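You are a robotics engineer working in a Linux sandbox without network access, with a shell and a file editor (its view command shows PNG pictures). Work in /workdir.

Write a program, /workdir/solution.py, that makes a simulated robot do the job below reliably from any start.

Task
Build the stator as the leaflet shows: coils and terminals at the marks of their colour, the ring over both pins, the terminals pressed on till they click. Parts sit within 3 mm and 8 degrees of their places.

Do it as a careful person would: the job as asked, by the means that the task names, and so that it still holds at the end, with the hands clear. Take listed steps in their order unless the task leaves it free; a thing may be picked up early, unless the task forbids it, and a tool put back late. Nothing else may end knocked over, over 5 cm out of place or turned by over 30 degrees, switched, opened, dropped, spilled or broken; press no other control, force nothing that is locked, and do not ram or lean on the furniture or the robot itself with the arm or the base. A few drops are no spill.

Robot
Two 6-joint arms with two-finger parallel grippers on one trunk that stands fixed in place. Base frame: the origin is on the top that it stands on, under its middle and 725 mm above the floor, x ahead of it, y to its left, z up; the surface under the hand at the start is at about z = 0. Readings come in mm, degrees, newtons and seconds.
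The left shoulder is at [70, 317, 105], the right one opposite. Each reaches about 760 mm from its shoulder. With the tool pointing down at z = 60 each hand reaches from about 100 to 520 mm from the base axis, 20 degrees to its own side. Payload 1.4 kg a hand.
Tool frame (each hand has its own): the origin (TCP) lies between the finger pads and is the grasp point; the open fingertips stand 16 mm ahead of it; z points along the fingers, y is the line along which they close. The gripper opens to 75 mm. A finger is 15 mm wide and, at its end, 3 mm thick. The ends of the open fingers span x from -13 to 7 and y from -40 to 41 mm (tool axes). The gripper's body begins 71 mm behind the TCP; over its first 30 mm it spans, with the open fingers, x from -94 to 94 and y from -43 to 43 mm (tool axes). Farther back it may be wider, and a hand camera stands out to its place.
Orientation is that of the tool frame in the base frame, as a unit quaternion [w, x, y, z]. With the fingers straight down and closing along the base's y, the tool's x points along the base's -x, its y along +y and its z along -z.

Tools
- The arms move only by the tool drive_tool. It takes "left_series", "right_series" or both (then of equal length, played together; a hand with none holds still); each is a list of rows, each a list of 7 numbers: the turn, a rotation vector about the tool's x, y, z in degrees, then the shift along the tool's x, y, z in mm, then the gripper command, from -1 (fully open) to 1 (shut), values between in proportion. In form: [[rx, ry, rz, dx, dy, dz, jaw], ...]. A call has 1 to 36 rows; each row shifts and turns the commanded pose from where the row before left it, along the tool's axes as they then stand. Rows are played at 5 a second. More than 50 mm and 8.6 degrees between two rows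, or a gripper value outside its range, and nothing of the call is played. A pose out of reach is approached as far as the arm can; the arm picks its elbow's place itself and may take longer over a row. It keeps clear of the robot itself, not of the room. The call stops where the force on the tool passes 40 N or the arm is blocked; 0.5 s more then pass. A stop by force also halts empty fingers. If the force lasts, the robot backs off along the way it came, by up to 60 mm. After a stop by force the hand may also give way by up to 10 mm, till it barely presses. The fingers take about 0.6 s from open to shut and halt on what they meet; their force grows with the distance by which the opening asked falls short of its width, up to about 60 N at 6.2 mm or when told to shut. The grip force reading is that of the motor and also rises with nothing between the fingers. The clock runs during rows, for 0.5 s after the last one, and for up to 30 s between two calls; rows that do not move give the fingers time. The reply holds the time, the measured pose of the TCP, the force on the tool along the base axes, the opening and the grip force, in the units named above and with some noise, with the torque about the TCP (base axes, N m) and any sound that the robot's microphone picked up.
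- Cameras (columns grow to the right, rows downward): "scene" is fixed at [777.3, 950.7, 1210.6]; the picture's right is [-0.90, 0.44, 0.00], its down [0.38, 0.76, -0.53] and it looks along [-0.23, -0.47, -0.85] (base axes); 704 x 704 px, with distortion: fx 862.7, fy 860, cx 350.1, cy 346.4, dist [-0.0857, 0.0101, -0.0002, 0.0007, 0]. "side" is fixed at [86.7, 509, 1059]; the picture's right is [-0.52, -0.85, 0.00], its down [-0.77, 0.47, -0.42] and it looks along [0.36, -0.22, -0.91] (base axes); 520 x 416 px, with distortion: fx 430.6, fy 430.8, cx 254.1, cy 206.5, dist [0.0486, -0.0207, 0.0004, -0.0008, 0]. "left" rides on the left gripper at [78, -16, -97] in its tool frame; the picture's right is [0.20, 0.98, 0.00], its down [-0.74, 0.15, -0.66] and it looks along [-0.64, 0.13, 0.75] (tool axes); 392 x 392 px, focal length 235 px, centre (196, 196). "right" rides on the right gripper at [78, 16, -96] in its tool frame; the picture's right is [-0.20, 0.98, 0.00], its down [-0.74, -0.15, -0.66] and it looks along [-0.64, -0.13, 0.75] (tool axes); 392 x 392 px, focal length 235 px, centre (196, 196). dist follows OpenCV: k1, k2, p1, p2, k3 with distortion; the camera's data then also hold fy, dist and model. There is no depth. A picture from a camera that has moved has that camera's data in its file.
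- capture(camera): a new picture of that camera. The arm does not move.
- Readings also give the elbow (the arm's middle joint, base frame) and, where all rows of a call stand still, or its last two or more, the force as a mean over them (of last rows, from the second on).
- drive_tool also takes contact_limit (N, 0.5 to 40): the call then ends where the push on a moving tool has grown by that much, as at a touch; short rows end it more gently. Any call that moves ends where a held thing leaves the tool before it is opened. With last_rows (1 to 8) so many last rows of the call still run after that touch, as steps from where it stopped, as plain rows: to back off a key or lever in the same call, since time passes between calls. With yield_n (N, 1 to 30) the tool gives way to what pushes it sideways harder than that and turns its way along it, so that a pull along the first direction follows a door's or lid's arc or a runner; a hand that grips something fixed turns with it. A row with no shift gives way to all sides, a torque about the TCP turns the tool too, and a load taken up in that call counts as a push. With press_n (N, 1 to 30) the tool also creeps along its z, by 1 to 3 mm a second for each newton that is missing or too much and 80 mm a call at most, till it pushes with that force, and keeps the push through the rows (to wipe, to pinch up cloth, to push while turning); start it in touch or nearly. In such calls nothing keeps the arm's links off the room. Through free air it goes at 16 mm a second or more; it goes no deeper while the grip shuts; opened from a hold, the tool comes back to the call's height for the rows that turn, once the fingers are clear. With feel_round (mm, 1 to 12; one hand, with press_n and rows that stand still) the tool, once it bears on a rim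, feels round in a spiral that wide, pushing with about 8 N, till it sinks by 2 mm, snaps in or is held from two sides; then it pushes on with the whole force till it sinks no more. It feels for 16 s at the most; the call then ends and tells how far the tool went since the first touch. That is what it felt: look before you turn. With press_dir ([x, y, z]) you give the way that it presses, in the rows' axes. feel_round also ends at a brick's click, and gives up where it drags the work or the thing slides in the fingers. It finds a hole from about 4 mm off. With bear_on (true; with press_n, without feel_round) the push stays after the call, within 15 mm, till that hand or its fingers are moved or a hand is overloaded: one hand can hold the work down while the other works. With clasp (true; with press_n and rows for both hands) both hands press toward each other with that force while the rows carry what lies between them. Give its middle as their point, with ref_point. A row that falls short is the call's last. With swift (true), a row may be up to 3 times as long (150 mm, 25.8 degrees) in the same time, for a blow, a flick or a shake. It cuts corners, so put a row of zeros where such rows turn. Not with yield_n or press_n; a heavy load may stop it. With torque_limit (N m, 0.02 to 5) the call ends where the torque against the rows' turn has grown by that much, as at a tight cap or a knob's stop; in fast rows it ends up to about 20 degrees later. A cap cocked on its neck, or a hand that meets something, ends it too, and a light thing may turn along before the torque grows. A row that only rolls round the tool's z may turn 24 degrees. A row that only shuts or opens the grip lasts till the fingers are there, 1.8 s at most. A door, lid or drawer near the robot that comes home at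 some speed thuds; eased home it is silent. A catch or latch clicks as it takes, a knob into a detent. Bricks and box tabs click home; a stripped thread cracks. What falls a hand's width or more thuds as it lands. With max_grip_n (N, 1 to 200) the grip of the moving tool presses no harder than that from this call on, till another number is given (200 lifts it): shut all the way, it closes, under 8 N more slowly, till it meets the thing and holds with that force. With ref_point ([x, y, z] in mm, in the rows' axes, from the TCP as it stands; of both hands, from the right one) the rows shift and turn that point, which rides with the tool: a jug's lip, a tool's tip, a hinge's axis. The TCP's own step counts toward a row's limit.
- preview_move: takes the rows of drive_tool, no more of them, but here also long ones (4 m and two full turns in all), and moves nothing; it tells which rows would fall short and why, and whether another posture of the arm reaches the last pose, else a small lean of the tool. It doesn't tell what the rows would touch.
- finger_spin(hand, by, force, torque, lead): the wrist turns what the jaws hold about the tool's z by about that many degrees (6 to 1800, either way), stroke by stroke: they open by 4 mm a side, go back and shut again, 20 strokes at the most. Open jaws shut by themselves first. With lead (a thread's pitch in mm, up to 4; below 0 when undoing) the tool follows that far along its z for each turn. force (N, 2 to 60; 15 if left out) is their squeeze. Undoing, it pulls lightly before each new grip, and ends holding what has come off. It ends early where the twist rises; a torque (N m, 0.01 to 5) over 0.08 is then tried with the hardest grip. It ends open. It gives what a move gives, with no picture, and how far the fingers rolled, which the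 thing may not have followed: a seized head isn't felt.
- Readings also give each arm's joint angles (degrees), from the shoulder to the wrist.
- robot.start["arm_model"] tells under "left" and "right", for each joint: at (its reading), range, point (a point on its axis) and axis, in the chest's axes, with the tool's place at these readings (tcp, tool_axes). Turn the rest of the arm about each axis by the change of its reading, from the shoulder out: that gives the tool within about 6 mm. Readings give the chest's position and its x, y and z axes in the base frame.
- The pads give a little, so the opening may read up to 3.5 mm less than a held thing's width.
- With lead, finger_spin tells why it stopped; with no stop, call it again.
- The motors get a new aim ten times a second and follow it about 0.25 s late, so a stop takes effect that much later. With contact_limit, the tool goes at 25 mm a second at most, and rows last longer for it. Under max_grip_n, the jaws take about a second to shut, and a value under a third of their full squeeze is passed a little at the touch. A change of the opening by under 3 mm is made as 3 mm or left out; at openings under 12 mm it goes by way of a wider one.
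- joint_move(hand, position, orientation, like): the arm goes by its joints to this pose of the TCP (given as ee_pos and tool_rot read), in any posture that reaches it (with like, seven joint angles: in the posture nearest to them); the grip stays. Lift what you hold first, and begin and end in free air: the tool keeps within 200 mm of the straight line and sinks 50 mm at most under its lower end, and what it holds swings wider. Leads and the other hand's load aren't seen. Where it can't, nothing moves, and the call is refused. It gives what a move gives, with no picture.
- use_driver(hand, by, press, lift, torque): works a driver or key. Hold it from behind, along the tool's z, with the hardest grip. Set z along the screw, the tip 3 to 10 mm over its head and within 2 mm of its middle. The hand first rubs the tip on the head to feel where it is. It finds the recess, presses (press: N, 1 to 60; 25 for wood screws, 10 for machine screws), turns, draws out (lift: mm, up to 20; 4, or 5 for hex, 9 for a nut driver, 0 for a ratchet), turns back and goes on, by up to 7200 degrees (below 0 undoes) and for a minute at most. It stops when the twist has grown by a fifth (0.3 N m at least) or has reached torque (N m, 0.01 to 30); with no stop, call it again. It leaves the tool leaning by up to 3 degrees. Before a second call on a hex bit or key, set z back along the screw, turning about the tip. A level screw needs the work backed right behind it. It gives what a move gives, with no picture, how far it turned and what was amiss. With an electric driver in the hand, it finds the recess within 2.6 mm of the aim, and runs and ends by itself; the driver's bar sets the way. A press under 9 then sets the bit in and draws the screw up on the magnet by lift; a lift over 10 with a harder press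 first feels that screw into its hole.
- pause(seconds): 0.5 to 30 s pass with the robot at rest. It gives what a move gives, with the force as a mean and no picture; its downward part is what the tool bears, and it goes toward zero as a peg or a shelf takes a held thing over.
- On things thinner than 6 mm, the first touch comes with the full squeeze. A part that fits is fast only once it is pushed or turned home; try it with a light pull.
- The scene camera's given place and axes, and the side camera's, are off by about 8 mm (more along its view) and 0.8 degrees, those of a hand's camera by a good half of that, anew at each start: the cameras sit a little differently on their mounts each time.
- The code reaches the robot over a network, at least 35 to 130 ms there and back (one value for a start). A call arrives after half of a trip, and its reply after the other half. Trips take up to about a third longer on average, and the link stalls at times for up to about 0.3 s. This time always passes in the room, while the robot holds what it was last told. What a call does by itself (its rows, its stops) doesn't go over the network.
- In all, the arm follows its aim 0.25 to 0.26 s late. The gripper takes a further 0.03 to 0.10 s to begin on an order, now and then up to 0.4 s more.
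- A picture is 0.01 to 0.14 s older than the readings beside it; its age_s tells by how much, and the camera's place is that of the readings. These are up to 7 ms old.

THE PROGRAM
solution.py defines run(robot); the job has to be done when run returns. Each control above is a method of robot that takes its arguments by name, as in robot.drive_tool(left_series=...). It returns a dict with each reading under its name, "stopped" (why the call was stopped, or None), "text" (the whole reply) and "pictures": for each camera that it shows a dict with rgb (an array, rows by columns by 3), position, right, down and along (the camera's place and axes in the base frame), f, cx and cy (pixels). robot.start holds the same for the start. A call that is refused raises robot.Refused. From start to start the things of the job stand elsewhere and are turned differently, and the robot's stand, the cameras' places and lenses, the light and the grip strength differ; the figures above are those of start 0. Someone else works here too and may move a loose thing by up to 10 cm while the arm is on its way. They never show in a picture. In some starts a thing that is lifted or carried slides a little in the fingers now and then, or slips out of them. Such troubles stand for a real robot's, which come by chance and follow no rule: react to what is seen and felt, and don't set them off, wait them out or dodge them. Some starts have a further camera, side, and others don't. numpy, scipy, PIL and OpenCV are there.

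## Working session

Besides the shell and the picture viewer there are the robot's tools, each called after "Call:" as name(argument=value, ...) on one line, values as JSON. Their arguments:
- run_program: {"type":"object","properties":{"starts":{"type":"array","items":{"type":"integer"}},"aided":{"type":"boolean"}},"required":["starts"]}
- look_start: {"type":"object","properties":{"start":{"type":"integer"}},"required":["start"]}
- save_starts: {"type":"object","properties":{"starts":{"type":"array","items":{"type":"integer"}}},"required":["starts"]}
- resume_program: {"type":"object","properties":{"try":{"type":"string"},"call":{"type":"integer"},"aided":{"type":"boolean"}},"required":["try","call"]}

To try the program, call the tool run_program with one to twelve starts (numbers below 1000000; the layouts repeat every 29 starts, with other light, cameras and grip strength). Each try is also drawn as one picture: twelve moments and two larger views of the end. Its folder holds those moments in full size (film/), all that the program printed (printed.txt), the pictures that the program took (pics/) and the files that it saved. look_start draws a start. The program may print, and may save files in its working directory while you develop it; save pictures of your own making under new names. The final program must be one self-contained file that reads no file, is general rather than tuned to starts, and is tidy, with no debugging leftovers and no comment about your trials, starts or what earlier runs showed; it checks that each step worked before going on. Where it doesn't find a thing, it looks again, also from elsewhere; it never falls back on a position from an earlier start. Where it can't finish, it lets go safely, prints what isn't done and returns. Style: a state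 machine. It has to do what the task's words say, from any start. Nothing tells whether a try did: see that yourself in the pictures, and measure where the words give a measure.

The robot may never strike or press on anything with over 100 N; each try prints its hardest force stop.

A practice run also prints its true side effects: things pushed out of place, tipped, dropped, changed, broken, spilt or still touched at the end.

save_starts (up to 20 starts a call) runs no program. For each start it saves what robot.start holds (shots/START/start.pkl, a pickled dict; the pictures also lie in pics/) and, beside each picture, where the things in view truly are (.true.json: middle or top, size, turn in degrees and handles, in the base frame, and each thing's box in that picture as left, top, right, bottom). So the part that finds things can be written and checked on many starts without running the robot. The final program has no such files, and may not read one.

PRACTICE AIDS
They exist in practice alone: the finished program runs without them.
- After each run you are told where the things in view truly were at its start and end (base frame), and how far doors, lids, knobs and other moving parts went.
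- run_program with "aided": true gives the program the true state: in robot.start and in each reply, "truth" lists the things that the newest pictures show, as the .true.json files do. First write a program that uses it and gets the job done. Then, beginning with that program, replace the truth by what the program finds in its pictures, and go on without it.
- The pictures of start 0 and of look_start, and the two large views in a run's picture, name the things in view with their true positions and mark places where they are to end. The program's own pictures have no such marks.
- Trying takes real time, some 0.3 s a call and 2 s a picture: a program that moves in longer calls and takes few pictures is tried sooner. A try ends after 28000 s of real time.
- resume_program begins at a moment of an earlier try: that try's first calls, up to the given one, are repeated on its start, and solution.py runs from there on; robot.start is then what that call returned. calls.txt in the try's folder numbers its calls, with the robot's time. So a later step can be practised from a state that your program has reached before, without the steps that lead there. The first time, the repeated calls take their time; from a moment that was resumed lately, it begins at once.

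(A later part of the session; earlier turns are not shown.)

```bash
cd /workdir; cat src/f_arm.py src/h_world.py
```

```text
# ---------------------------------------------------------------------------------------------- the arm

# What makes the camera lie elsewhere than it is read: the joints' offsets, their sag per N m, the camera's seat, the stand's tilt.
USUAL_ERRORS = np.r_[0, 0, 0, 0, 0, 0, 0, 0.05, 0.09, 0.45, 0.7, 0, 0, 0, 0, 0, 0, 0, 0, -0.75]
ERROR_SPREAD = np.r_[0.3, 2, 2, 2, 2, 2, 0.01, 0.05, 0.07, 0.3, 0.3, 0.01, 5, 5, 5, 0.4, 0.4, 0.4, 0.25, 0.4]
BARRED = "a posture is barred"


class Arm:
    """One arm with its camera. It is driven by joint angles as the motors read them, and learns where these truly lead."""

    def __init__(self, robot, side):
        self.robot, self.side = robot, side
        self.base = np.array([60, 300.0 if side == "left" else -300.0, 105])
        self.reply = robot.start
        self.aim = self.joints
        self.jaw = -1.0
        self.mount = inverse(tool_pose(self.base, self.joints)) @ stated_pose(robot.start["pictures"][side])
        self.eye = self.mount
        self.errors = USUAL_ERRORS
        self.sightings, self.barred = [], []
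        self.clicks = 0
        self.adrift = False

    def read(self, name):
        return np.array(self.reply[f"{self.side}_{name}"], float)

    @property
    def joints(self):
        pose = shift(self.read("ee_pos"))
        pose[:3, :3] = Rotation.from_quat(np.roll(self.read("tool_rot"), -1)).as_matrix()
        return solve_joints(self.base, pose)

    @property
    def width(self):
        return float(self.read("width"))

    @property
    def span(self):
        """The opening for which the fingers need room in the rows to come."""
        return max(self.width, 37.6 * (1 - self.jaw))

    @property
    def pose(self):
        return self.hand_pose(self.joints)

    def camera_pose(self, joints, errors=None, torques=None):
        errors = self.errors if errors is None else errors
        torques = gravity_torques(self.base, joints) if torques is None else torques
        return self.tilt(errors) @ tool_pose(self.base, joints + errors[:6] + errors[6:12] * torques) @ nudge(self.mount, errors[12:18])

    def tilt(self, errors):
        return shift(self.base) @ turn([*errors[18:20], 0]) @ shift(-self.base)

    def hand_pose(self, joints):
        return self.camera_pose(joints) @ inverse(self.eye)

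    def joints_for(self, poses):
        true = solve_joints(self.base, inverse(self.tilt(self.errors)) @ poses @ self.eye @ inverse(nudge(self.mount, self.errors[12:18])))
        return true - self.errors[:6] - self.errors[6:12] * gravity_torques(self.base, true - self.errors[:6])

    def look(self):
        picture = self.robot.capture(camera=self.side)["pictures"][self.side]
        view = View(picture)
        view.joints, view.width = solve_joints(self.base, view.pose @ inverse(self.mount)), self.width
        return self.placed(view)

    def placed(self, view):
        """A view of this arm's camera, placed by what is known now."""
        view.pose = self.camera_pose(view.joints)
        view.hand = view.pose @ inverse(self.eye)
        view.bodies = [(finger_shape(round(view.width)), view.hand), (gripper_shape(), view.hand)]
        return view

    def calibrate(self, housing):
        """Fits the errors and the level housing's pose to the sightings, which are (joints, housing as the camera saw it)."""
        joints, seen = map(np.array, zip(*self.sightings))
        torques = gravity_torques(self.base, joints)
        rim = shift(RIM * Z)

        def moved(values):
            return nudge(housing, np.array([*values[20:22], 0, 0, 0, values[22]]))

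        def misses(values):
            gaps = inverse(moved(values) @ rim) @ self.camera_pose(joints, values[:20], torques) @ seen @ rim
            turns = Rotation.from_matrix(gaps[:, :3, :3]).as_rotvec(degrees=True)
            return np.r_[gaps[:, :3, 3].ravel() / 0.5, turns.ravel() / 0.25, (values[:20] - USUAL_ERRORS) / ERROR_SPREAD]

        values = least_squares(misses, np.r_[self.errors, 0, 0, 0], loss="soft_l1", f_scale=2, x_scale="jac", max_nfev=30).x
        self.errors = values[:20]
        return moved(values)

    def calibrate_fingers(self, views):
        """Finds the fingers in the camera's pictures."""
        shots = [(view.among([]), finger_shape(round(view.width, 1))) for view in views]
        span = np.arange(-14, 14.1, 1.5)
        offsets = grid(span, span, span[::2]).reshape(-1, 3) @ self.mount[:3, :3].T
        scores = 0
        for view, shape in shots:
            view.pose, view.bodies = self.mount, [(gripper_shape(), shift(14 * Z))]
            points, _, normals, materials, _ = visible_edges(view, shape, np.eye(4))
            outline = np.flatnonzero((materials == NOTHING).any(1))[::4]
            outward = (normals * np.where(materials[:, :1] == DARK, 1, -1))[outline]
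            light = cv2.GaussianBlur(np.log(view.rgb.max(-1) + 20), (0, 0), 2)
            slope = sample(np.dstack(np.gradient(light)[::-1]), view.project(points[outline] + offsets[:, None]))
            scores = scores + np.clip((slope * outward).sum(-1), -0.03, 0.08).mean(1)
        fingers, share, _ = fit_pose(shots, shift(offsets[scores.argmax()]), [5, 5, 5, 0.4, 0.4, 0.4], (4, 3, 2, 1.5), np.eye(4))
        self.eye = inverse(fingers) @ self.mount
        return share

    def drive(self, path, mm=40, **options):
        """Plays a path of joint angles, in rows of at most mm. Returns why it stopped early, or None."""
        aims = [self.aim]
        for goal in path:
            line = tool_pose(self.base, np.linspace(aims[-1], goal, 9))
            steps = np.array([difference(b, a) for a, b in zip(line, line[1:])])
            count = int(8 * max(norm(steps[:, :3], axis=1).max() / mm, norm(steps[:, 3:], axis=1).max() / 8.2)) + 1
            aims += list(np.linspace(aims[-1], goal, count + 1)[1:])
        for first in range(0, len(aims) - 1, 36):
            stopped = self.play(np.array(aims[first:first + 37]), options)
            if stopped:
                return stopped
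        return None

    def play(self, aims, options):
        """Plays one call's rows from the first aim on, unless the robot would keep its arm from one of them."""
        poses = tool_pose(self.base, aims)
        rows = [[*rotation_vector(move).tolist(), *move[:3, 3].tolist(), self.jaw] for move in inverse(poses[:-1]) @ poses[1:]]
        series = {f"{self.side}_series": rows}
        short = np.ptp(aims, axis=0).max() > 3 and re.search(r"fall short: row (\d+)", self.robot.preview_move(**series)["text"])
        if short:
            self.bar(aims[int(short[1])])
            return BARRED
        self.reply = self.robot.drive_tool(**series, **options)
        lines = self.reply["text"].splitlines()
        self.clicks += any("snap" in line or "click" in line for line in lines if line.startswith("heard"))
        stopped = self.reply["stopped"] or next((line for line in lines if "out of reach" in line), None)
        self.aim = aims[-1]
        if stopped or "press_n" in options:
            self.aim, self.adrift = self.joints, True
        if stopped and "row's line" in stopped:
            line = np.linspace(aims[:-1], aims[1:], 20).reshape(-1, 6)
            self.aim = line[norm(tool_pose(self.base, line)[:, :3, 3] - self.read("ee_pos"), axis=1).argmin()]
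        return stopped

    def bar(self, joints):
        """Keeps plans away from a posture for a while."""
        self.barred = [joints, *(other for other in self.barred[:15] if norm(other - joints) > 1)]

    def anchor(self):
        """Rows go on from the robot's own aim. Where that isn't known exactly, a move to the spot sets it anew."""
        if self.adrift:
            pose = tool_pose(self.base, self.aim)
            with suppress(self.robot.Refused):
                self.reply = self.robot.joint_move(hand=self.side, position=pose[:3, 3].tolist(), like=self.read("joint angles").tolist(),
                                                   orientation=np.roll(Rotation.from_matrix(pose[:3, :3]).as_quat(), 1).tolist())
                self.adrift = False

    def open_to(self, width):
        """Sets the opening for the rows to come."""
        self.jaw = float(np.clip(1 - width / 37.6, -1, 1))

    def grip(self, width):
        self.open_to(width)
        self.drive([self.aim] * 4)


def shaken(joints, rows=8):
    """A path that trembles about joint angles less and less, which frees the joints from their friction."""
    return [joints + np.array([1, 1, -1, 1, -1, 1]) * (1 - row / rows) * (-1) ** row for row in range(rows + 1)]
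# ---------------------------------------------------------------------------------------------- the bench

MAP_LOW, MAP_HIGH = np.array([-400, -1152]), np.array([1008, 1152])
GROUND_CELL, HEIGHT_CELL = 8, 2


class World:
    """What is known of the bench: housing, leaflet, parts, the idle arm, and where the top is bare."""

    def __init__(self):
        self.housing = self.leaflet = self.stand = None
        self.parts, self.lost = [], []
        self.idle_arm = []
        cells = grid(*(np.arange(low, high, GROUND_CELL) + GROUND_CELL / 2 for low, high in zip(MAP_LOW, MAP_HIGH)))
        self.cells = np.dstack([cells, np.zeros(cells.shape[:2])])
        self.seen, self.green, self.blue, self.detail = np.zeros((4, *cells.shape[:2]), np.float32)

    def bodies(self, *but):
        fixed = [(housing_shape(), self.housing), (pins_shape(), self.housing), (leaflet_shape(6), self.leaflet)]
        return [body for body in fixed if body[1] is not None] + [(part.shape, part.pose) for part in self.parts if part not in but]

    def loose(self, kind, colour=None):
        return [part for part in self.parts if part.kind == kind and not part.placed and colour in (None, part.colour)]

    def observe(self, view, focus=None, held=None):
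        """Brings the loose parts and the map of the top up to date. The part in focus is judged afresh."""
        for part in [part for part in self.parts if not part.placed and part is not held]:
            own, scale = view.among(self.bodies(part)), view.scale(part.place)
            shown = own.shows(apply(part.pose, part.shape.edges[::8, 0]), 4).mean()
            if shown > 0.25 if part is focus else shown > 0.8 and scale > max(0.6, 0.8 * part.detail * part.sure):
                self.update(part, self.track(own, part, part is focus or scale > 1.2 * part.detail))
        if not any(part.kind == "ring" for part in self.parts):
            own = view.among(self.bodies(*self.loose("terminal")))
            self.add(own, identify_ring(own, self.spots(own)))
        tried = []
        while True:
            own = view.among(self.bodies())
            spots = [spot for spot in self.spots(own) if all(norm(spot[1] - pixel) > 6 for pixel in tried)]
            if not spots:
                break
            tried.append(spots[0][1])
            self.add(own, identify(own, *spots[0]))
        self.map_ground(own)
        self.parts = [part for part in self.parts if part.sure or at_cells(self.inland(), part.place) > 0]

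    def spots(self, view):
        return colour_spots(view.among([(labels_shape(), self.housing)]))

    @staticmethod
    def track(view, part, afresh):
        poses = [nudge(part.pose, np.array([0, 0, 0, 0, 0, yaw])) for yaw in (0, -8, 8)]
        found = [sighted(view, replace(part, pose=match(view, part.shape, poses, 12)[0][1]))]
        if (afresh or not found[0].sure) and part.kind != "ring" and view.inside(view.project(part.place)):
            other = identify(view, part.colour, view.project(part.place))
            found += [other] if other and other.quality > 1.1 * found[0].quality else []
        return grounded(view, right_way_round(view, found[-1], part)) if found[-1].quality else None

    def update(self, part, found):
        if found:
            part.sure = found.sure or part.sure and found.kind == part.kind and norm(found.place - part.place) < 15
            part.kind, part.pose, part.detail, part.quality, part.evidence = found.kind, found.pose, found.detail, found.quality, found.evidence
        else:
            self.lose(part)

    def lose(self, part):
        """Forgets a part; if it was surely there, also the doubtful sightings that might be taken for it."""
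        self.parts = [other for other in self.parts if other is not part and (other.sure or not part.sure or other.colour != part.colour)]
        self.lost += [part.place] if part.sure else []

    def add(self, view, found):
        """Takes in the part that was found in a view, unless a better sighting stands in its place."""
        if found is None:
            return
        found = grounded(view, right_way_round(view, found))
        rivals = [part for part in self.parts if max(part.share_in(found), found.share_in(part)) > 0.15]
        if -12 < found.place[2] < 120 and all(not part.placed and part.quality < found.quality for part in rivals):
            self.parts = [part for part in self.parts if part not in rivals] + [found]
            if found.kind == "ring":
                self.forget_ground(found.place, found.shape.radius + 15)

    def map_ground(self, view):
        looks = sample(np.dstack([view.likeness[..., TABLE], view.likeness[..., BLUE], view.uncovered()]), view.project(self.cells))
        offsets = self.cells - view.pose[:3, 3]
        detail = looks[..., 2] * view.focal[0] * np.sqrt(abs(offsets[..., 2]) / norm(offsets, axis=-1) ** 3)
        self.detail = np.maximum(self.detail, detail)
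        self.seen += detail ** 3
        self.green += detail ** 3 * looks[..., 0]
        self.blue += detail ** 3 * looks[..., 1]

    def forget_ground(self, place, radius):
        near = norm(self.cells[..., :2] - place[:2], axis=-1) < radius
        self.seen[near] = self.green[near] = self.blue[near] = 0

    def ground_heights(self):
        """Trays and plates count as low steps; a blue bin, and wide stretches not yet seen, as high ones."""
        def patches(mask):
            return cv2.morphologyEx(np.uint8(mask & (self.seen > 0.01)), cv2.MORPH_OPEN, np.ones((4, 4)), borderValue=0)

        clutter = patches(self.green < 0.3 * self.seen)
        tall = cv2.dilate(patches(self.blue > 0.5 * self.seen), np.ones((5, 5)))
        unseen = cv2.morphologyEx(np.uint8(self.seen <= 0.01), cv2.MORPH_OPEN, np.ones((15, 15)))
        return np.max([12 * clutter, 80 * tall, 60 * unseen], 0).astype(np.float32)

    def bare(self):
        return cv2.medianBlur(np.uint8((self.seen > 0.01) & (self.green > 0.5 * self.seen)), 3)

    def inland(self):
        """For each cell, how far it lies within the outline of what was seen of the top."""
        top, bare = np.zeros(self.seen.shape, np.uint8), cv2.findNonZero(self.bare())
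        if bare is not None:
            cv2.fillConvexPoly(top, cv2.convexHull(bare), 1)
        return GROUND_CELL * cv2.distanceTransform(top, cv2.DIST_L2, 5).clip(0, 100)


def at_cells(values, places):
    """What a map of the ground's cells holds at places."""
    columns, rows = (((places[..., k] - MAP_LOW[k]) // GROUND_CELL).astype(int).clip(0, size - 1) for k, size in enumerate(values.shape[::-1]))
    return values[rows, columns]


class Obstacles:
    """The heights of all that stands on the bench, grown sideways by three margins."""

    MARGINS = (2, 8, 16)

    def __init__(self, world, *but):
        heights = cv2.resize(world.ground_heights(), None, None, *[GROUND_CELL / HEIGHT_CELL] * 2, cv2.INTER_NEAREST)
        blocks = [apply(pose, corners) for shape, pose in world.bodies(*but) if pose is not world.leaflet for corners, _ in shape.blocks]
        blocks += [apply(world.housing, box(-100, 100, -100, 100, 0, 10)), apply(world.housing, box(-82, 82, -82, 82, 0, FLOOR))]
        blocks += [cylinder(53, 0, 47), cylinder(40, 0, 110), cylinder(28, 0, 900), *world.idle_arm]
        if world.leaflet is None:
            ahead = shift(world.housing[:3, 3]) @ turn(bearing(world.housing[:3, 3] - world.stand) * Z)
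            blocks += [apply(ahead, box(90, 600, -600, 600, 0, 280))]
        else:
            blocks += [apply(world.leaflet, box(-200, 10 - 0.58 * z, -218, 218, 0, z + 20)) for z in range(0, 270, 20)]
        for corners in sorted(map(np.array, blocks), key=lambda corners: corners[:, 2].max()):
            outline = cv2.convexHull(np.int32(16 * ((corners[:, :2] - MAP_LOW) / HEIGHT_CELL - 0.5)))
            x, y, columns, rows = cv2.boundingRect(outline // 16)
            window = heights[max(y, 0):max(y + rows + 1, 0), max(x, 0):max(x + columns + 1, 0)]
            if window.size:
                layer = cv2.fillConvexPoly(np.zeros_like(window), outline - [16 * max(x, 0), 16 * max(y, 0)], corners[:, 2].max(), shift=4)
                np.maximum(window, layer, out=window)
        self.maps = [heights] + [cv2.dilate(heights, cv2.getStructuringElement(cv2.MORPH_ELLIPSE, (margin + 1,) * 2))
                                 for margin in self.MARGINS]

    def depth(self, poses, points, level):
        """For each pose, how deep its points dip into the heights at worst; below zero they are clear."""
        world = np.float32(poses[..., :3, :3]) @ np.float32(points.T) + np.float32(poses[..., :3, 3:])
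        columns, rows = (((world[..., k, :] - MAP_LOW[k]) / HEIGHT_CELL).astype(int).clip(0, size - 1)
                         for k, size in enumerate(self.maps[level].shape[::-1]))
        return (self.maps[level][rows, columns] - world[..., 2, :]).max(-1)
```

```bash
cd /workdir; cat src/d_view.py
```

```text
# ---------------------------------------------------------------------------------------------- pictures


class View:
    """A picture with its camera's pose, and the bodies known to stand in it as (shape, pose) pairs."""

    def __init__(self, picture, pose=None, bodies=()):
        self.rgb = np.asarray(picture["rgb"], np.float32)
        self.focal = np.array([picture["f"], picture.get("fy", picture["f"])])
        self.centre = np.array([picture["cx"], picture["cy"]]) - 0.5
        self.dist = np.array(picture.get("dist", np.zeros(5)), float)
        self.pose = stated_pose(picture) if pose is None else pose
        self.bodies = list(bodies)

    def among(self, bodies):
        """The same view with further bodies in it."""
        view = copy.copy(self)
        view.likeness, view.bodies = self.likeness, self.bodies + list(bodies)
        return view

    def moved(self, motion):
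        view = self.among([])
        view.pose, view.bodies = motion @ self.pose, [(shape, motion @ pose) for shape, pose in self.bodies]
        return view

    def project(self, points):
        local = apply(inverse(self.pose), points)
        flat = local[..., :2] / np.maximum(local[..., 2:], 1)
        square = np.minimum((flat ** 2).sum(-1, keepdims=True), 2)
        pixels = flat * (1 + square * (self.dist[0] + square * self.dist[1])) * self.focal + self.centre
        return np.where(local[..., 2:] > 1, pixels, -1e4)

    def rays(self, pixels):
        bent = flat = (np.asarray(pixels, float) - self.centre) / self.focal
        for _ in range(4 * self.dist.any()):
            square = (flat ** 2).sum(-1, keepdims=True)
            flat = bent / (1 + square * (self.dist[0] + square * self.dist[1]))
        rays = np.concatenate([flat, np.ones_like(flat[..., :1])], -1) @ self.pose[:3, :3].T
        return rays / norm(rays, axis=-1, keepdims=True)

    def at_height(self, pixels, z):
        rays = self.rays(pixels)
        return self.pose[:3, 3] + rays * (z - self.pose[2, 3]) / np.minimum(rays[..., 2:], -1e-3)

    def inside(self, pixels, margin=0):
        return ((pixels >= margin) & (pixels <= np.array(self.rgb.shape[1::-1]) - 1 - margin)).all(-1)

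    def cast(self, shape, pose, pixels):
        back = inverse(pose)
        return shape.cast(apply(back, self.pose[:3, 3]), self.rays(pixels) @ back[:3, :3].T)

    def scale(self, point):
        """Pixels to the mm at a point."""
        return self.focal[0] / max(apply(inverse(self.pose), point)[2], 1)

    def free_range(self, pixels):
        """How far each pixel sees before a known body is in the way."""
        ranges, rays = np.full(len(pixels), np.inf), self.rays(pixels)
        for shape, pose in self.bodies:
            back = inverse(pose)
            eye, local = apply(back, self.pose[:3, 3]), rays @ back[:3, :3].T
            near = np.flatnonzero(norm(np.cross(local, eye), axis=1) < shape.radius)
            if len(near):
                ranges[near] = np.minimum(ranges[near], shape.cast(eye, local[near])[0])
        return ranges

    def uncovered(self, materials=range(NOTHING)):
        """For each pixel, 1 where no known block of these materials lies in it or next to it, else 0."""
        covered = np.zeros(self.rgb.shape[:2], np.uint8)
        for shape, pose in self.bodies:
            for corners, material in shape.blocks:
                pixels = self.project(apply(pose, corners)) if material in materials else np.zeros((0, 2))
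                pixels = pixels[pixels[:, 0] != -1e4].clip(-3000, 3000)
                if len(pixels) > 2:
                    cv2.fillConvexPoly(covered, cv2.convexHull(np.int32(pixels.round())), 1)
        return np.float32(1 - cv2.dilate(covered, np.ones((7, 7))))

    def shows(self, points, margin=0):
        """Which points lie in the picture with nothing known before them."""
        pixels = self.project(points)
        seen = self.inside(pixels, margin)
        seen[seen] = self.free_range(pixels[seen]) > norm(points[seen] - self.pose[:3, 3], axis=1) - 2
        return seen

    @cached_property
    def likeness(self):
        """For each pixel, from 0 to 1, how much it looks like each material."""
        rgb = cv2.GaussianBlur(self.rgb, (0, 0), 0.5)
        hue, _, value = np.moveaxis(cv2.cvtColor(rgb, cv2.COLOR_RGB2HSV), -1, 0)
        colour = (value - rgb.min(-1)) / (value + 12)

        def hues(middle, half, soft):
            return ramp(abs(wrap(hue - middle)), half + soft, half)

        green = ramp(np.log(cv2.GaussianBlur(rgb, (0, 0), 0.8) + 10) @ np.float32([-0.5, 1, -0.5]), 0.05, 0.1) * hues(130, 50, 20)
        usual = np.percentile(value[green > 0.5], 60) if (green > 0.5).sum() > 2000 else 140
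        table = green * ramp(value, 0.5 * usual, 0.65 * usual)
        glare = hues(57, 6, 5) * ramp(colour, 0.13, 0.22) * ramp(value, 190, 220)
        grey = ramp(colour, 0.38, 0.26) * (1 - table) * (1 - glare)
        return np.stack([hues(-2, 11, 6) * ramp(colour, 0.22, 0.38), np.maximum(hues(50, 9, 6) * ramp(colour, 0.26, 0.42), glare),
                         hues(222, 14, 10) * ramp(colour, 0.18, 0.34), hues(26, 12, 6) * ramp(colour, 0.25, 0.4),
                         grey, grey * ramp(value, 170, 110), hues(42, 18, 10) * ramp(colour, 0.1, 0.25), table,
                         np.ones_like(hue)], -1).astype(np.float32)


def stated_pose(picture):
    pose = shift(picture["position"])
    pose[:3, :3] = Rotation.from_matrix(np.transpose([picture["right"], picture["down"], picture["along"]])).as_matrix()
    return pose


def sample(image, pixels):
    pixels = np.asarray(pixels, np.float32)
    return cv2.remap(image, pixels[..., 0], pixels[..., 1], cv2.INTER_LINEAR)


def visible_edges(view, shape, pose):
    """The edge points of a shape that the view shows: place, pixel, normal in the picture, material on either side."""
    points, directions, first, second, own = np.moveaxis(shape.edges, 1, 0)
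    eye = apply(inverse(pose), view.pose[:3, 3])
    facing = [((eye - points) * normals).sum(1) > 0 for normals in (first, second)]
    keep = ((facing[0] != facing[1]) | (facing[0] & ((first * second).sum(1) < 0.8))) & ~np.isin(own[:, 0], (COPPER, BRASS))
    points, directions = points[keep], directions[keep]
    pixels = view.project(apply(pose, points))
    along = view.project(apply(pose, points + 0.1 * directions)) - pixels
    length = norm(along, axis=1) / 0.1
    keep = view.inside(pixels, 4) & (length > 0.1)
    points, pixels, length = points[keep], pixels[keep], length[keep]
    normals = along[keep][:, ::-1] * [-10, 10] / length[:, None]
    ranges = norm(points - eye, axis=1)
    slack = 0.02 * ranges
    sides = [view.cast(shape, pose, pixels + side * 0.4 * normals) for side in (-1, 1)]
    (range0, material0, normal0), (range1, material1, normal1) = sides
    nearest = np.minimum(range0, range1)
    keep = (abs(nearest - ranges) < slack) & ((material0 != material1) | ((normal0 * normal1).sum(1) < 0.8)
                                              | (np.maximum(range0, range1) > nearest + 6))
    for side in (-2, 2):
        keep[keep] = view.free_range((pixels + side * normals)[keep]) > (ranges - slack)[keep]
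    return points[keep], pixels[keep], normals[keep], np.c_[material0, material1][keep], (length * shape.spacing)[keep]


def measure_edges(view, shape, pose, reach):
    """Finds the picture's edge within reach pixels of each visible edge point: point, normal, place on it, weight."""
    points, pixels, normals, materials, lengths = visible_edges(view, shape, pose)
    if not len(points):
        return points, normals, np.zeros(0), np.zeros(0), 0.0
    steps = np.arange(-reach - 1.5, reach + 1.6, 0.5)
    line = pixels[:, None] + steps[:, None] * normals[:, None]
    sideways = 0.8 * normals[:, None, ::-1] * [-1, 1]
    profile = sum(sample(view.rgb, line + side * sideways) for side in (-1, 0, 1)) / 3
    slope = norm(profile[:, 2:] - profile[:, :-2], axis=-1)[:, 1:-1]
    looks = np.concatenate([sample(np.ascontiguousarray(view.likeness[..., k:k + 3]), line) for k in (0, 3, 6)], -1)
    index = np.arange(len(points))
    before, after = looks[index, :-6, materials[:, 0]], looks[index, 6:, materials[:, 1]]
    agreement = (0.1 + before) * (0.1 + after)
    for side, (own, beyond) in enumerate(((0, np.s_[6:]), (1, np.s_[:-6]))):
        coloured = (materials[:, own] <= BLUE) & (materials[:, 1 - side] != materials[:, own])
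        agreement[coloured] *= 1.1 - 0.8 * looks[index, beyond, materials[:, own]][coloured]
    peaks = (slope[:, 1:-1] >= slope[:, :-2]) & (slope[:, 1:-1] > slope[:, 2:])
    contrast = slope[:, 1:-1] / (profile[:, 3:-3].mean(-1) + 30)
    quality = peaks * agreement * contrast ** 2 / (contrast ** 2 + 0.2 ** 2)
    best = (quality * np.exp(-0.5 * (steps[3:-3] / reach) ** 2)).argmax(1)
    low, middle, high = (slope[index, best + k] for k in range(3))
    offset = steps[3:-3][best] + 0.25 * np.clip((low - high) / np.minimum(low - 2 * middle + high, -1e-3), -1, 1)
    spans = np.minimum(lengths / 2, 1)
    return points, normals, (pixels * normals).sum(1) + offset, np.minimum(quality[index, best], 1) * spans, spans.sum()


def fit_pose(shots, pose, sigma, reaches=(5, 3, 2, 1.5), prior=None):
    """Refines a pose by the edges in shots, which are (view, shape) pairs; sigma says how far it may lie from prior.

    Returns the pose, the share of the expected edges that were found on it, and their length in pixels.
    """
    prior = pose if prior is None else prior
    stiffness = np.diag(1 / np.asarray(sigma, float) ** 2)
    share = length = 0.0
    for reach in reaches:
        found = [(view, *measure_edges(view, shape, pose, reach)) for view, shape in shots]
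        expected = sum(item[-1] for item in found)
        if expected < 5:
            return pose, 0.0, 0.0
        for scale in reach * np.array([0.7, 0.4, 0.3, 0.3]):
            matrix, pull, length = stiffness.copy(), stiffness @ difference(prior, pose), 0.0
            for view, points, normals, places, weights, _ in found:
                world = apply(pose, points)
                local = apply(inverse(view.pose), world)
                errors = places - (view.project(world) * normals).sum(1)
                scaled = normals * view.focal / local[:, 2:]
                gradient = np.c_[scaled, -(scaled * local[:, :2]).sum(1) / local[:, 2]] @ view.pose[:3, :3].T
                jacobian = np.c_[gradient, np.radians(np.cross(world - pose[:3, 3], gradient))]
                trust = weights / (1 + (errors / scale) ** 2) ** 2 / max(0.7, scale) ** 2
                matrix += jacobian.T @ (jacobian * trust[:, None])
                pull += jacobian.T @ (trust * errors)
                length += weights @ np.exp(-0.5 * (errors / 0.7) ** 2)
            pose = nudge(pose, np.linalg.solve(matrix, pull))
        share = length / expected
    return pose, share, 2 * length


MATERIAL_WEIGHTS = np.array([1, 1, 1, 0.6, 0.4, 0.4, 0.6, 0, 0])


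def match(view, shape, poses, reach):
    """Slides a shape's picture about by up to reach mm, for each of several poses at one place.

    Returns (score, pose) pairs, the best first. The score is the area in mm2 that looks as it should.
    """
    place = poses[0][:3, 3]
    scale = min(view.scale(place), 4)
    step = np.clip(shape.radius * scale / 13, 1, 4)
    half, spare = int(1.15 * shape.radius * scale / step) + 1, int(reach * scale / step) + 1
    middle = view.project(place)
    span = np.arange(-half - spare, half + spare + 1) * step
    window = middle + grid(span, span)
    pixels = window[spare:-spare, spare:-spare]
    clear = view.free_range(window.reshape(-1, 2)).reshape(window.shape[:2]) > norm(place - view.pose[:3, 3]) - 10
    looks = {}
    for material in np.unique(shape.materials):
        likeness = sample(cv2.GaussianBlur(view.likeness[..., material], (0, 0), step / 2.5), window)
        looks[material] = np.float32((2 * likeness - 0.8) * MATERIAL_WEIGHTS[material] * (clear & view.inside(window)))
    found = []
    for pose in poses:
        materials = view.cast(shape, pose, pixels.reshape(-1, 2))[1].reshape(pixels.shape[:2])
        scores = sum(cv2.matchTemplate(look, np.float32(materials == material), cv2.TM_CCORR) for material, look in looks.items())
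        row, column = np.unravel_index(scores.argmax(), scores.shape)
        ray = view.rays(middle + step * (np.array([column, row]) - spare))
        offset = place - view.pose[:3, 3]
        distance = offset[2] / ray[2] if ray[2] < -0.4 else norm(offset)
        found.append((scores.max() * (step / scale) ** 2, shift(distance * ray - offset) @ pose))
    return sorted(found, key=lambda item: -item[0])


def faces_seen(view, shape, pose, radius):
    """The material and the likeness of the pixels within radius mm of a shape, but for those that show another known body."""
    span = np.linspace(-1, 1, 61) * radius * view.scale(pose[:3, 3])
    offsets = grid(span, span).reshape(-1, 2)
    pixels = view.project(pose[:3, 3]) + offsets[norm(offsets, axis=1) <= span[-1]]
    pixels = pixels[view.inside(pixels)]
    ranges, materials, _ = view.cast(shape, pose, pixels)
    keep = view.free_range(pixels) >= ranges - 2
    columns, rows = pixels[keep].round().astype(int).T
    return materials[keep], view.likeness[rows, columns]


def colour_agreement(view, shape, pose):
    """The share of a shape's visible coloured faces that look their colour."""
    materials, looks = faces_seen(view, shape, pose, 1.15 * shape.radius)
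    coloured = materials <= BLUE
    return looks[coloured, materials[coloured]].sum() / (coloured.sum() + 3)


def colour_overlap(view, shape, pose, colour):
    """How well a shape's faces and the picture's colours cover each other, from 0 to 1; its colour or copper beside it counts against."""
    materials, looks = faces_seen(view, shape, pose, 34)
    own = materials != NOTHING
    return looks[own, materials[own]].sum() / (own.sum() + looks[~own][:, [colour, COPPER]].sum() + 3)
```

```bash
cd /workdir; cat src/g_finding.py
```

```text
# ---------------------------------------------------------------------------------------------- finding things


def top_view(view, image, z, low, high, cell):
    """An image of a view as it would look from straight above, if all in it lay at the height z."""
    plane = grid(np.arange(low[0], high[0], cell), np.arange(low[1], high[1], cell))
    return sample(image, view.project(np.dstack([plane, np.full(plane.shape[:2], z)])))


def find_housing(view, low=(-100, -750), high=(800, 750), cell=2):
    """Seeks the twelve marks on their white rim. Returns a score and the pose, which may be half a turn off."""
    image = top_view(view, view.rgb, RIM, low, high, cell)
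    red, green, blue = np.moveaxis(image, -1, 0)
    value, least = image.max(-1) + 20, image.min(-1)
    tints = np.dstack([red - np.maximum(green, blue), np.minimum(red, green) - blue, 1.3 * (blue - np.maximum(red, green))])
    tints = 127 * (tints / value[..., None] + 1)
    marks = cv2.GaussianBlur(ramp(tints - cv2.medianBlur(np.uint8(tints.clip(0, 255)), 15), 0, 25), (0, 0), 1.2)
    white = ramp(least / value, 0.55, 0.7) * ramp(least / np.percentile(view.rgb.max(-1), 70), 0.7, 0.9)
    white = cv2.GaussianBlur(np.float32(white), (0, 0), 1)
    border = 80 // cell

    def around(layer, radius, angle):
        x, y = border + (polar(radius, angle)[:2] / cell).round().astype(int)
        return layer[y:y + layer.shape[0] - 2 * border, x:x + layer.shape[1] - 2 * border]

    best = 0, np.eye(4)
    for yaw in range(0, 30, 3):
        gaps = [around(white, 71.5, yaw + 30 * slot + 15) for slot in range(12)]
        seen = [around(marks, 74.4, yaw + 30 * slot) * (gaps[slot] + gaps[slot - 1])[..., None] / 2 for slot in range(12)]
        for first in range(6):
            scores = sum(seen[(first + slot) % 12][..., slot_colour(slot)] for slot in range(12))
            if scores.max() > best[0]:
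                cells = np.array(np.unravel_index(scores.argmax(), scores.shape)[::-1]) + border
                best = scores.max(), shift([*(low + cell * cells), 0]) @ turn((yaw + 30 * first) * Z)
    return best


def find_leaflet(views, housing):
    """Seeks the outline of the leaflet, which faces the housing from beyond it. Returns a score and the pose."""
    corners = np.array([[0, -208, 0], [0, 208, 0], [-150, 208, 260], [-150, -208, 260]])
    outline = [(np.linspace(a, b, 9)[1:-1], 8 * (c - b) / norm(c - b))
               for a, b, c in zip(corners, np.roll(corners, -1, 0), np.roll(corners, -2, 0))]
    sides = [np.vstack([points + side * inward for points, inward in outline]) for side in (1, -1)]
    offsets = grid(np.arange(-330, -100, 6), np.arange(-200, 201, 6), [0]).reshape(-1, 1, 3)
    lights = []
    for view in views:
        paper = np.log(view.rgb[..., 0] + 20) * ramp(view.rgb.min(-1) / (view.rgb.max(-1) + 1), 0.3, 0.5)
        lights.append(np.dstack([cv2.GaussianBlur(paper, (0, 0), 1), view.uncovered()]))
    best = 0, np.eye(4)
    for yaw in range(0, 360, 2):
        frame = shift(housing[:3, 3]) @ turn(yaw * Z)
        if frame[:3, 0] @ housing[:3, 3] < 0.3 * norm(housing[:3, 3]):
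            scores = 0
            for view, light in zip(views, lights):
                inside, outside = (sample(light, view.project(apply(frame, points + offsets))) for points in sides)
                scores += ((np.clip(inside[..., 0] - outside[..., 0], -0.1, 0.3) - 0.08) * inside[..., 1] * outside[..., 1]).sum(1)
            if scores.max() > best[0]:
                best = scores.max(), frame @ shift(offsets[scores.argmax(), 0])
    return best


@dataclass(eq=False)
class Part:
    kind: str
    colour: int
    pose: np.ndarray
    detail: float = 0.0
    quality: float = 0.0
    evidence: float = 0.0
    sure: bool = False
    placed: bool = False
    clicked: bool = False
    failures: int = 0
    doubts: int = 0
    failed_grasps: tuple = ()

    @property
    def shape(self):
        return ring_shape() if self.kind == "ring" else {"coil": coil_shape, "terminal": terminal_shape}[self.kind](self.colour)

    @property
    def place(self):
        return self.pose[:3, 3]

    @property
    def lowest(self):
        return apply(self.pose, self.shape.corners)[:, 2].min()

    @property
    def known(self):
        """Whether it is made out for sure, or has at least held up in a near view."""
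        return self.sure or self.detail > 0.75 and self.failures < 2

    def gap_to(self, other):
        return norm(self.place - other.place) - self.shape.radius - other.shape.radius

    def share_in(self, other):
        """How much of it lies within another part."""
        if self.gap_to(other) > 0:
            return 0.0
        return (other.shape.distance(apply(inverse(other.pose) @ self.pose, self.shape.edges[::5, 0])) < 0).mean()

    def __str__(self):
        return "ring" if self.kind == "ring" else f"{COLOURS[self.colour]} {self.kind}"


# The directions in a part's own axes that can point up when it rests, the usual ones first.
RESTS = {"coil": ([Z], [X, -X, [0.26, 0.97, 0], [0.26, -0.97, 0], [-0.83, 0.55, 0], [-0.83, -0.55, 0], [-0.58, 0, 0.82], -Z, [-0.68, 0, -0.74]]),
         "terminal": ([X, Z], []), "ring": ([Z], [])}

def resting(shape, up, place, yaws, support=0.0):
    """The poses, one for each yaw, of a shape that rests at a place with a direction of its own pointing up."""
    up = np.array(up) / norm(up)
    tip = turn(180 * X if up[2] < -0.99 else angle_between(up, Z) * np.cross(up, Z) / max(norm(np.cross(up, Z)), 1e-9))
    return shift([*place[:2], support - (shape.corners @ up).min()]) @ spin(2, np.array(yaws, float)) @ tip


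def refined(view, part, sigma, reaches=(4, 2.5, 1.5), least=25):
    """The part as the view's edges place it, with a quality of zero if they don't bear it out over that many mm at least."""
    pose, share, length = fit_pose([(view, part.shape)], part.pose, sigma, reaches)
    detail, agreement = view.scale(pose[:3, 3]), colour_agreement(view, part.shape, pose)
    quality = (share > 0.25 and agreement > 0.4 and length > least * detail) * length * share * agreement
    return replace(part, pose=pose, detail=detail, quality=quality, sure=quality > 100 * max(detail, 0.7))


def sighted(view, part, sigma=(6, 6, 4, 1.5, 1.5, 12), reaches=(4, 2.5, 1.5)):
    """Like refined, for a part that lies by itself: it has to explain all colour about it, and so fainter edges will do."""
    if part.kind == "ring":
        return refined(view, part, sigma, reaches)
    pose, share, length = fit_pose([(view, part.shape)], part.pose, sigma, reaches)
    detail, overlap = view.scale(pose[:3, 3]), colour_overlap(view, part.shape, pose, part.colour)
    outline = length / max(detail, 0.7) / (120 if part.kind == "coil" else 20)
    sound = share > 0.15 and overlap > 0.45 and outline > 0.4 and colour_agreement(view, part.shape, pose) > 0.25
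    sure = sound and share > 0.22 and overlap > 0.6 and outline > 1 and view.shows(apply(pose, 1.5 * part.shape.corners)).mean() > 0.7
    return replace(part, pose=pose, detail=detail, quality=sound * length * share * overlap ** 2, sure=sure)


END_FOR_END = shift(-7 * Z) @ turn(180 * Y)


def tip_evidence(view, part):
    """How much better patches of even colour explain a terminal's two ends as it is posed than end for end."""
    span = np.arange(-20, 20.1, 0.4) * view.scale(part.place)
    pixels = (view.project(apply(part.pose, -3.5 * Z)) + grid(span, span)).reshape(-1, 2)
    casts = [view.cast(part.shape, pose, pixels) for pose in (part.pose, part.pose @ END_FOR_END)]
    body, brass = (np.uint8((casts[0][1] == kind) | (casts[1][1] == kind)).reshape(len(span), -1) for kind in (part.colour, BRASS))
    keep = (cv2.dilate(brass, np.ones((11, 11))) > cv2.morphologyEx(body, cv2.MORPH_GRADIENT, np.ones((7, 7)))).ravel()
    keep &= view.inside(pixels) & (view.free_range(pixels) > norm(part.place - view.pose[:3, 3]) - 10)
    if keep.sum() < 50:
        return 0.0
    ends = norm(pixels[keep, None] - view.project(apply(part.pose, [9 * Z, -16 * Z])), axis=-1).argmin(1)
    colours = np.log(sample(view.rgb, pixels[keep, None])[:, 0] + 30)
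    colours -= 0.6 * colours.mean(1, keepdims=True)
    misfits = []
    for _, materials, normals in casts:
        patches = (2 * materials + abs(normals[:, 2]).round())[keep] + 20 * ends
        misfits.append(sum(np.log(colours[patches == patch].var(0).sum() + 0.002) * (patches == patch).sum() for patch in set(patches)))
    return (misfits[1] - misfits[0]) / 1000


def socket_evidence(view, part):
    """How well it fits a terminal's pose that the end turned to the camera has a dark middle, or has none."""
    eye = apply(inverse(part.pose), view.pose[:3, 3])
    facing = -eye[2] / norm(eye)
    circles = apply(part.pose, [[polar(radius, angle, -14 if facing > 0 else 7.5) for angle in range(0, 360, 20)] for radius in (1, 5.5)])
    if abs(facing) < 0.4 or not view.shows(circles[0]).all():
        return 0.0
    middle, rim = np.median(np.log(sample(view.rgb, view.project(circles))[..., 1] + 20), axis=1)
    return 0.4 * facing * (np.clip(rim - middle, 0, 0.8) - 0.27)


def right_way_round(view, part, before=None):
    """The part; a terminal is turned end for end if the view and what was known before speak for that."""
    if part.kind != "terminal":
        return part
    evidence = tip_evidence(view, part) + socket_evidence(view, part)
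    if before is not None:
        evidence += 0.5 * before.evidence * before.pose[:3, 2] @ part.pose[:3, 2]
    return replace(part, pose=part.pose @ END_FOR_END if evidence < 0 else part.pose, evidence=abs(evidence))


def tipped(view, part):
    """The part, tipped and turned step by step until its picture fits best; it may lean on something."""
    pose, turns = part.pose, np.vstack([np.zeros(6), np.eye(6)[3:], -np.eye(6)[3:]])
    for step in (20, 20, 12, 12, 6):
        pose = match(view, part.shape, [nudge(pose, step * way) for way in turns], 6)[0][1]
    return sighted(view, replace(part, pose=pose), (6, 6, 8, 10, 10, 12), (6, 4, 4, 2.5, 2.5, 1.5))


def grounded(view, part):
    """A part that seems about as high as the top is taken to rest on it, which tells its range better than its size does."""
    if part.lowest > (7 if part.kind != "coil" else 3 if part.detail < 1.2 else -2):
        return part
    pose = part.pose
    if part.kind != "coil":
        up = pose[2, :3] * ([0, 0, 1] if abs(pose[2, 2]) > 0.7 else [1, 1, 0])
        axis = np.cross(pose[:3, :3] @ up / norm(up), Z)
        pose = nudge(pose, np.r_[0, 0, 0, np.degrees(axis)])
    ray = part.place - view.pose[:3, 3]
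    pose = shift(-ray / ray[2] * apply(pose, part.shape.corners)[:, 2].min()) @ pose
    found = sighted(view, replace(part, pose=pose), (3, 3, 0.1, 0.3, 0.3, 5), (2.5, 1.5))
    return found if found.quality > 0.5 * part.quality else part


def identify(view, colour, pixel):
    """The coil or terminal that best explains the colour at a pixel, or None."""
    found = []
    behind = view.pose[2, 3] + view.free_range(np.array([pixel]))[0] * view.rays(pixel)[2]
    supports = [0] if behind < 5 else [support for support in (10, FLOOR, RIM, COIL_TOP, RING_TOP) if abs(support - behind) < 30]
    for support, rarity, kind in itertools.product(supports, (0, 1), ("terminal", "coil")):
        shape = Part(kind, colour, None).shape
        for up in RESTS[kind][rarity]:
            lift = support or 2 * (kind == "coil")
            height = resting(shape, up, (0, 0), [0], lift)[0, 2, 3]
            yaws = [0] if kind == "terminal" and up[2] else range(0, 360, 15)
            poses = resting(shape, up, view.at_height(pixel, height), yaws, lift)
            matches = match(view, shape, poses, 0.8 * shape.radius)
            other = next((item for item in matches if norm(rotation_vector(item[1] @ inverse(matches[0][1]))) > 100), None)
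            found += [(item[0] * (1 - 0.05 * rarity), Part(kind, colour, item[1])) for item in (matches[0], other) if item]
    found.sort(key=lambda item: -item[0])
    coils, terminals = ([part for score, part in found if part.kind == kind and score > 60] for kind in ("coil", "terminal"))
    best = max((sighted(view, part) for part in coils[:8] + terminals[:3]), key=lambda part: part.quality, default=None)
    if coils and not best.sure and view.scale(coils[0].place) > 0.8:
        leaning = max((tipped(view, part) for part in coils[:6]), key=lambda part: part.quality)
        best = leaning if leaning.quality > 1.5 * best.quality else best
    return best if best and best.quality else None


def colour_spots(view):
    """The patches of part colours that no known body explains, as (colour, pixel), the largest first."""
    spots = []
    for colour in COLOURS:
        mask = np.uint8((view.likeness[..., colour] > 0.5) * view.uncovered((colour, COPPER, DARK, BRASS)))
        count, labels = cv2.connectedComponents(cv2.dilate(mask, np.ones((5, 5))))
        for label in range(1, count):
            pixels = np.argwhere((labels == label) & (mask > 0))[:, ::-1]
            place = view.at_height(pixels.mean(0), 20)
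            area = len(pixels) / view.scale(place) ** 2
            if len(pixels) > 12 and 50 < area < 3000 and norm(place - view.pose[:3, 3]) < 600:
                spots.append((area, colour, pixels.mean(0)))
    return [spot[1:] for spot in sorted(spots, key=lambda spot: -spot[0])]


def identify_ring(view, spots):
    """The ring, if two of the spots are discs on it, or None."""
    found = []
    for (first, a), (second, b) in itertools.combinations(spots, 2):
        discs = [polar(51, POSTS[colour]) for colour in (first, second)]
        a, b = view.at_height([a, b], 12) * [1, 1, 0]
        if first != second and abs(norm(b - a) - norm(discs[1] - discs[0])) < 7:
            pose = shift((a + b) / 2) @ turn((bearing(b - a) - bearing(discs[1] - discs[0])) * Z) @ shift(-(discs[0] + discs[1]) / 2)
            score, pose = match(view, ring_shape(), [nudge(pose, np.array([0, 0, 0, 0, 0, yaw])) for yaw in (-4, 0, 4)], 10)[0]
            if score > 900:
                found.append(refined(view, Part("ring", RED, pose), (6, 6, 4, 2, 2, 6), (6, 4, 2.5, 1.5)))
    best = max(found, key=lambda part: part.quality, default=None)
    return best if best and best.sure else None


def seek_ring(view, place):
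    """The ring as it lies on or near its place on the housing."""
    poses = [place @ turn(yaw * Z) for yaw in range(-30, 31, 5)]
    fits = [refined(view, Part("ring", RED, pose), (8, 8, 6, 6, 6, 6), (8, 6, 4, 2.5, 1.5)) for _, pose in match(view, ring_shape(), poses, 35)[:3]]
    return max(fits, key=lambda fit: fit.quality)
```

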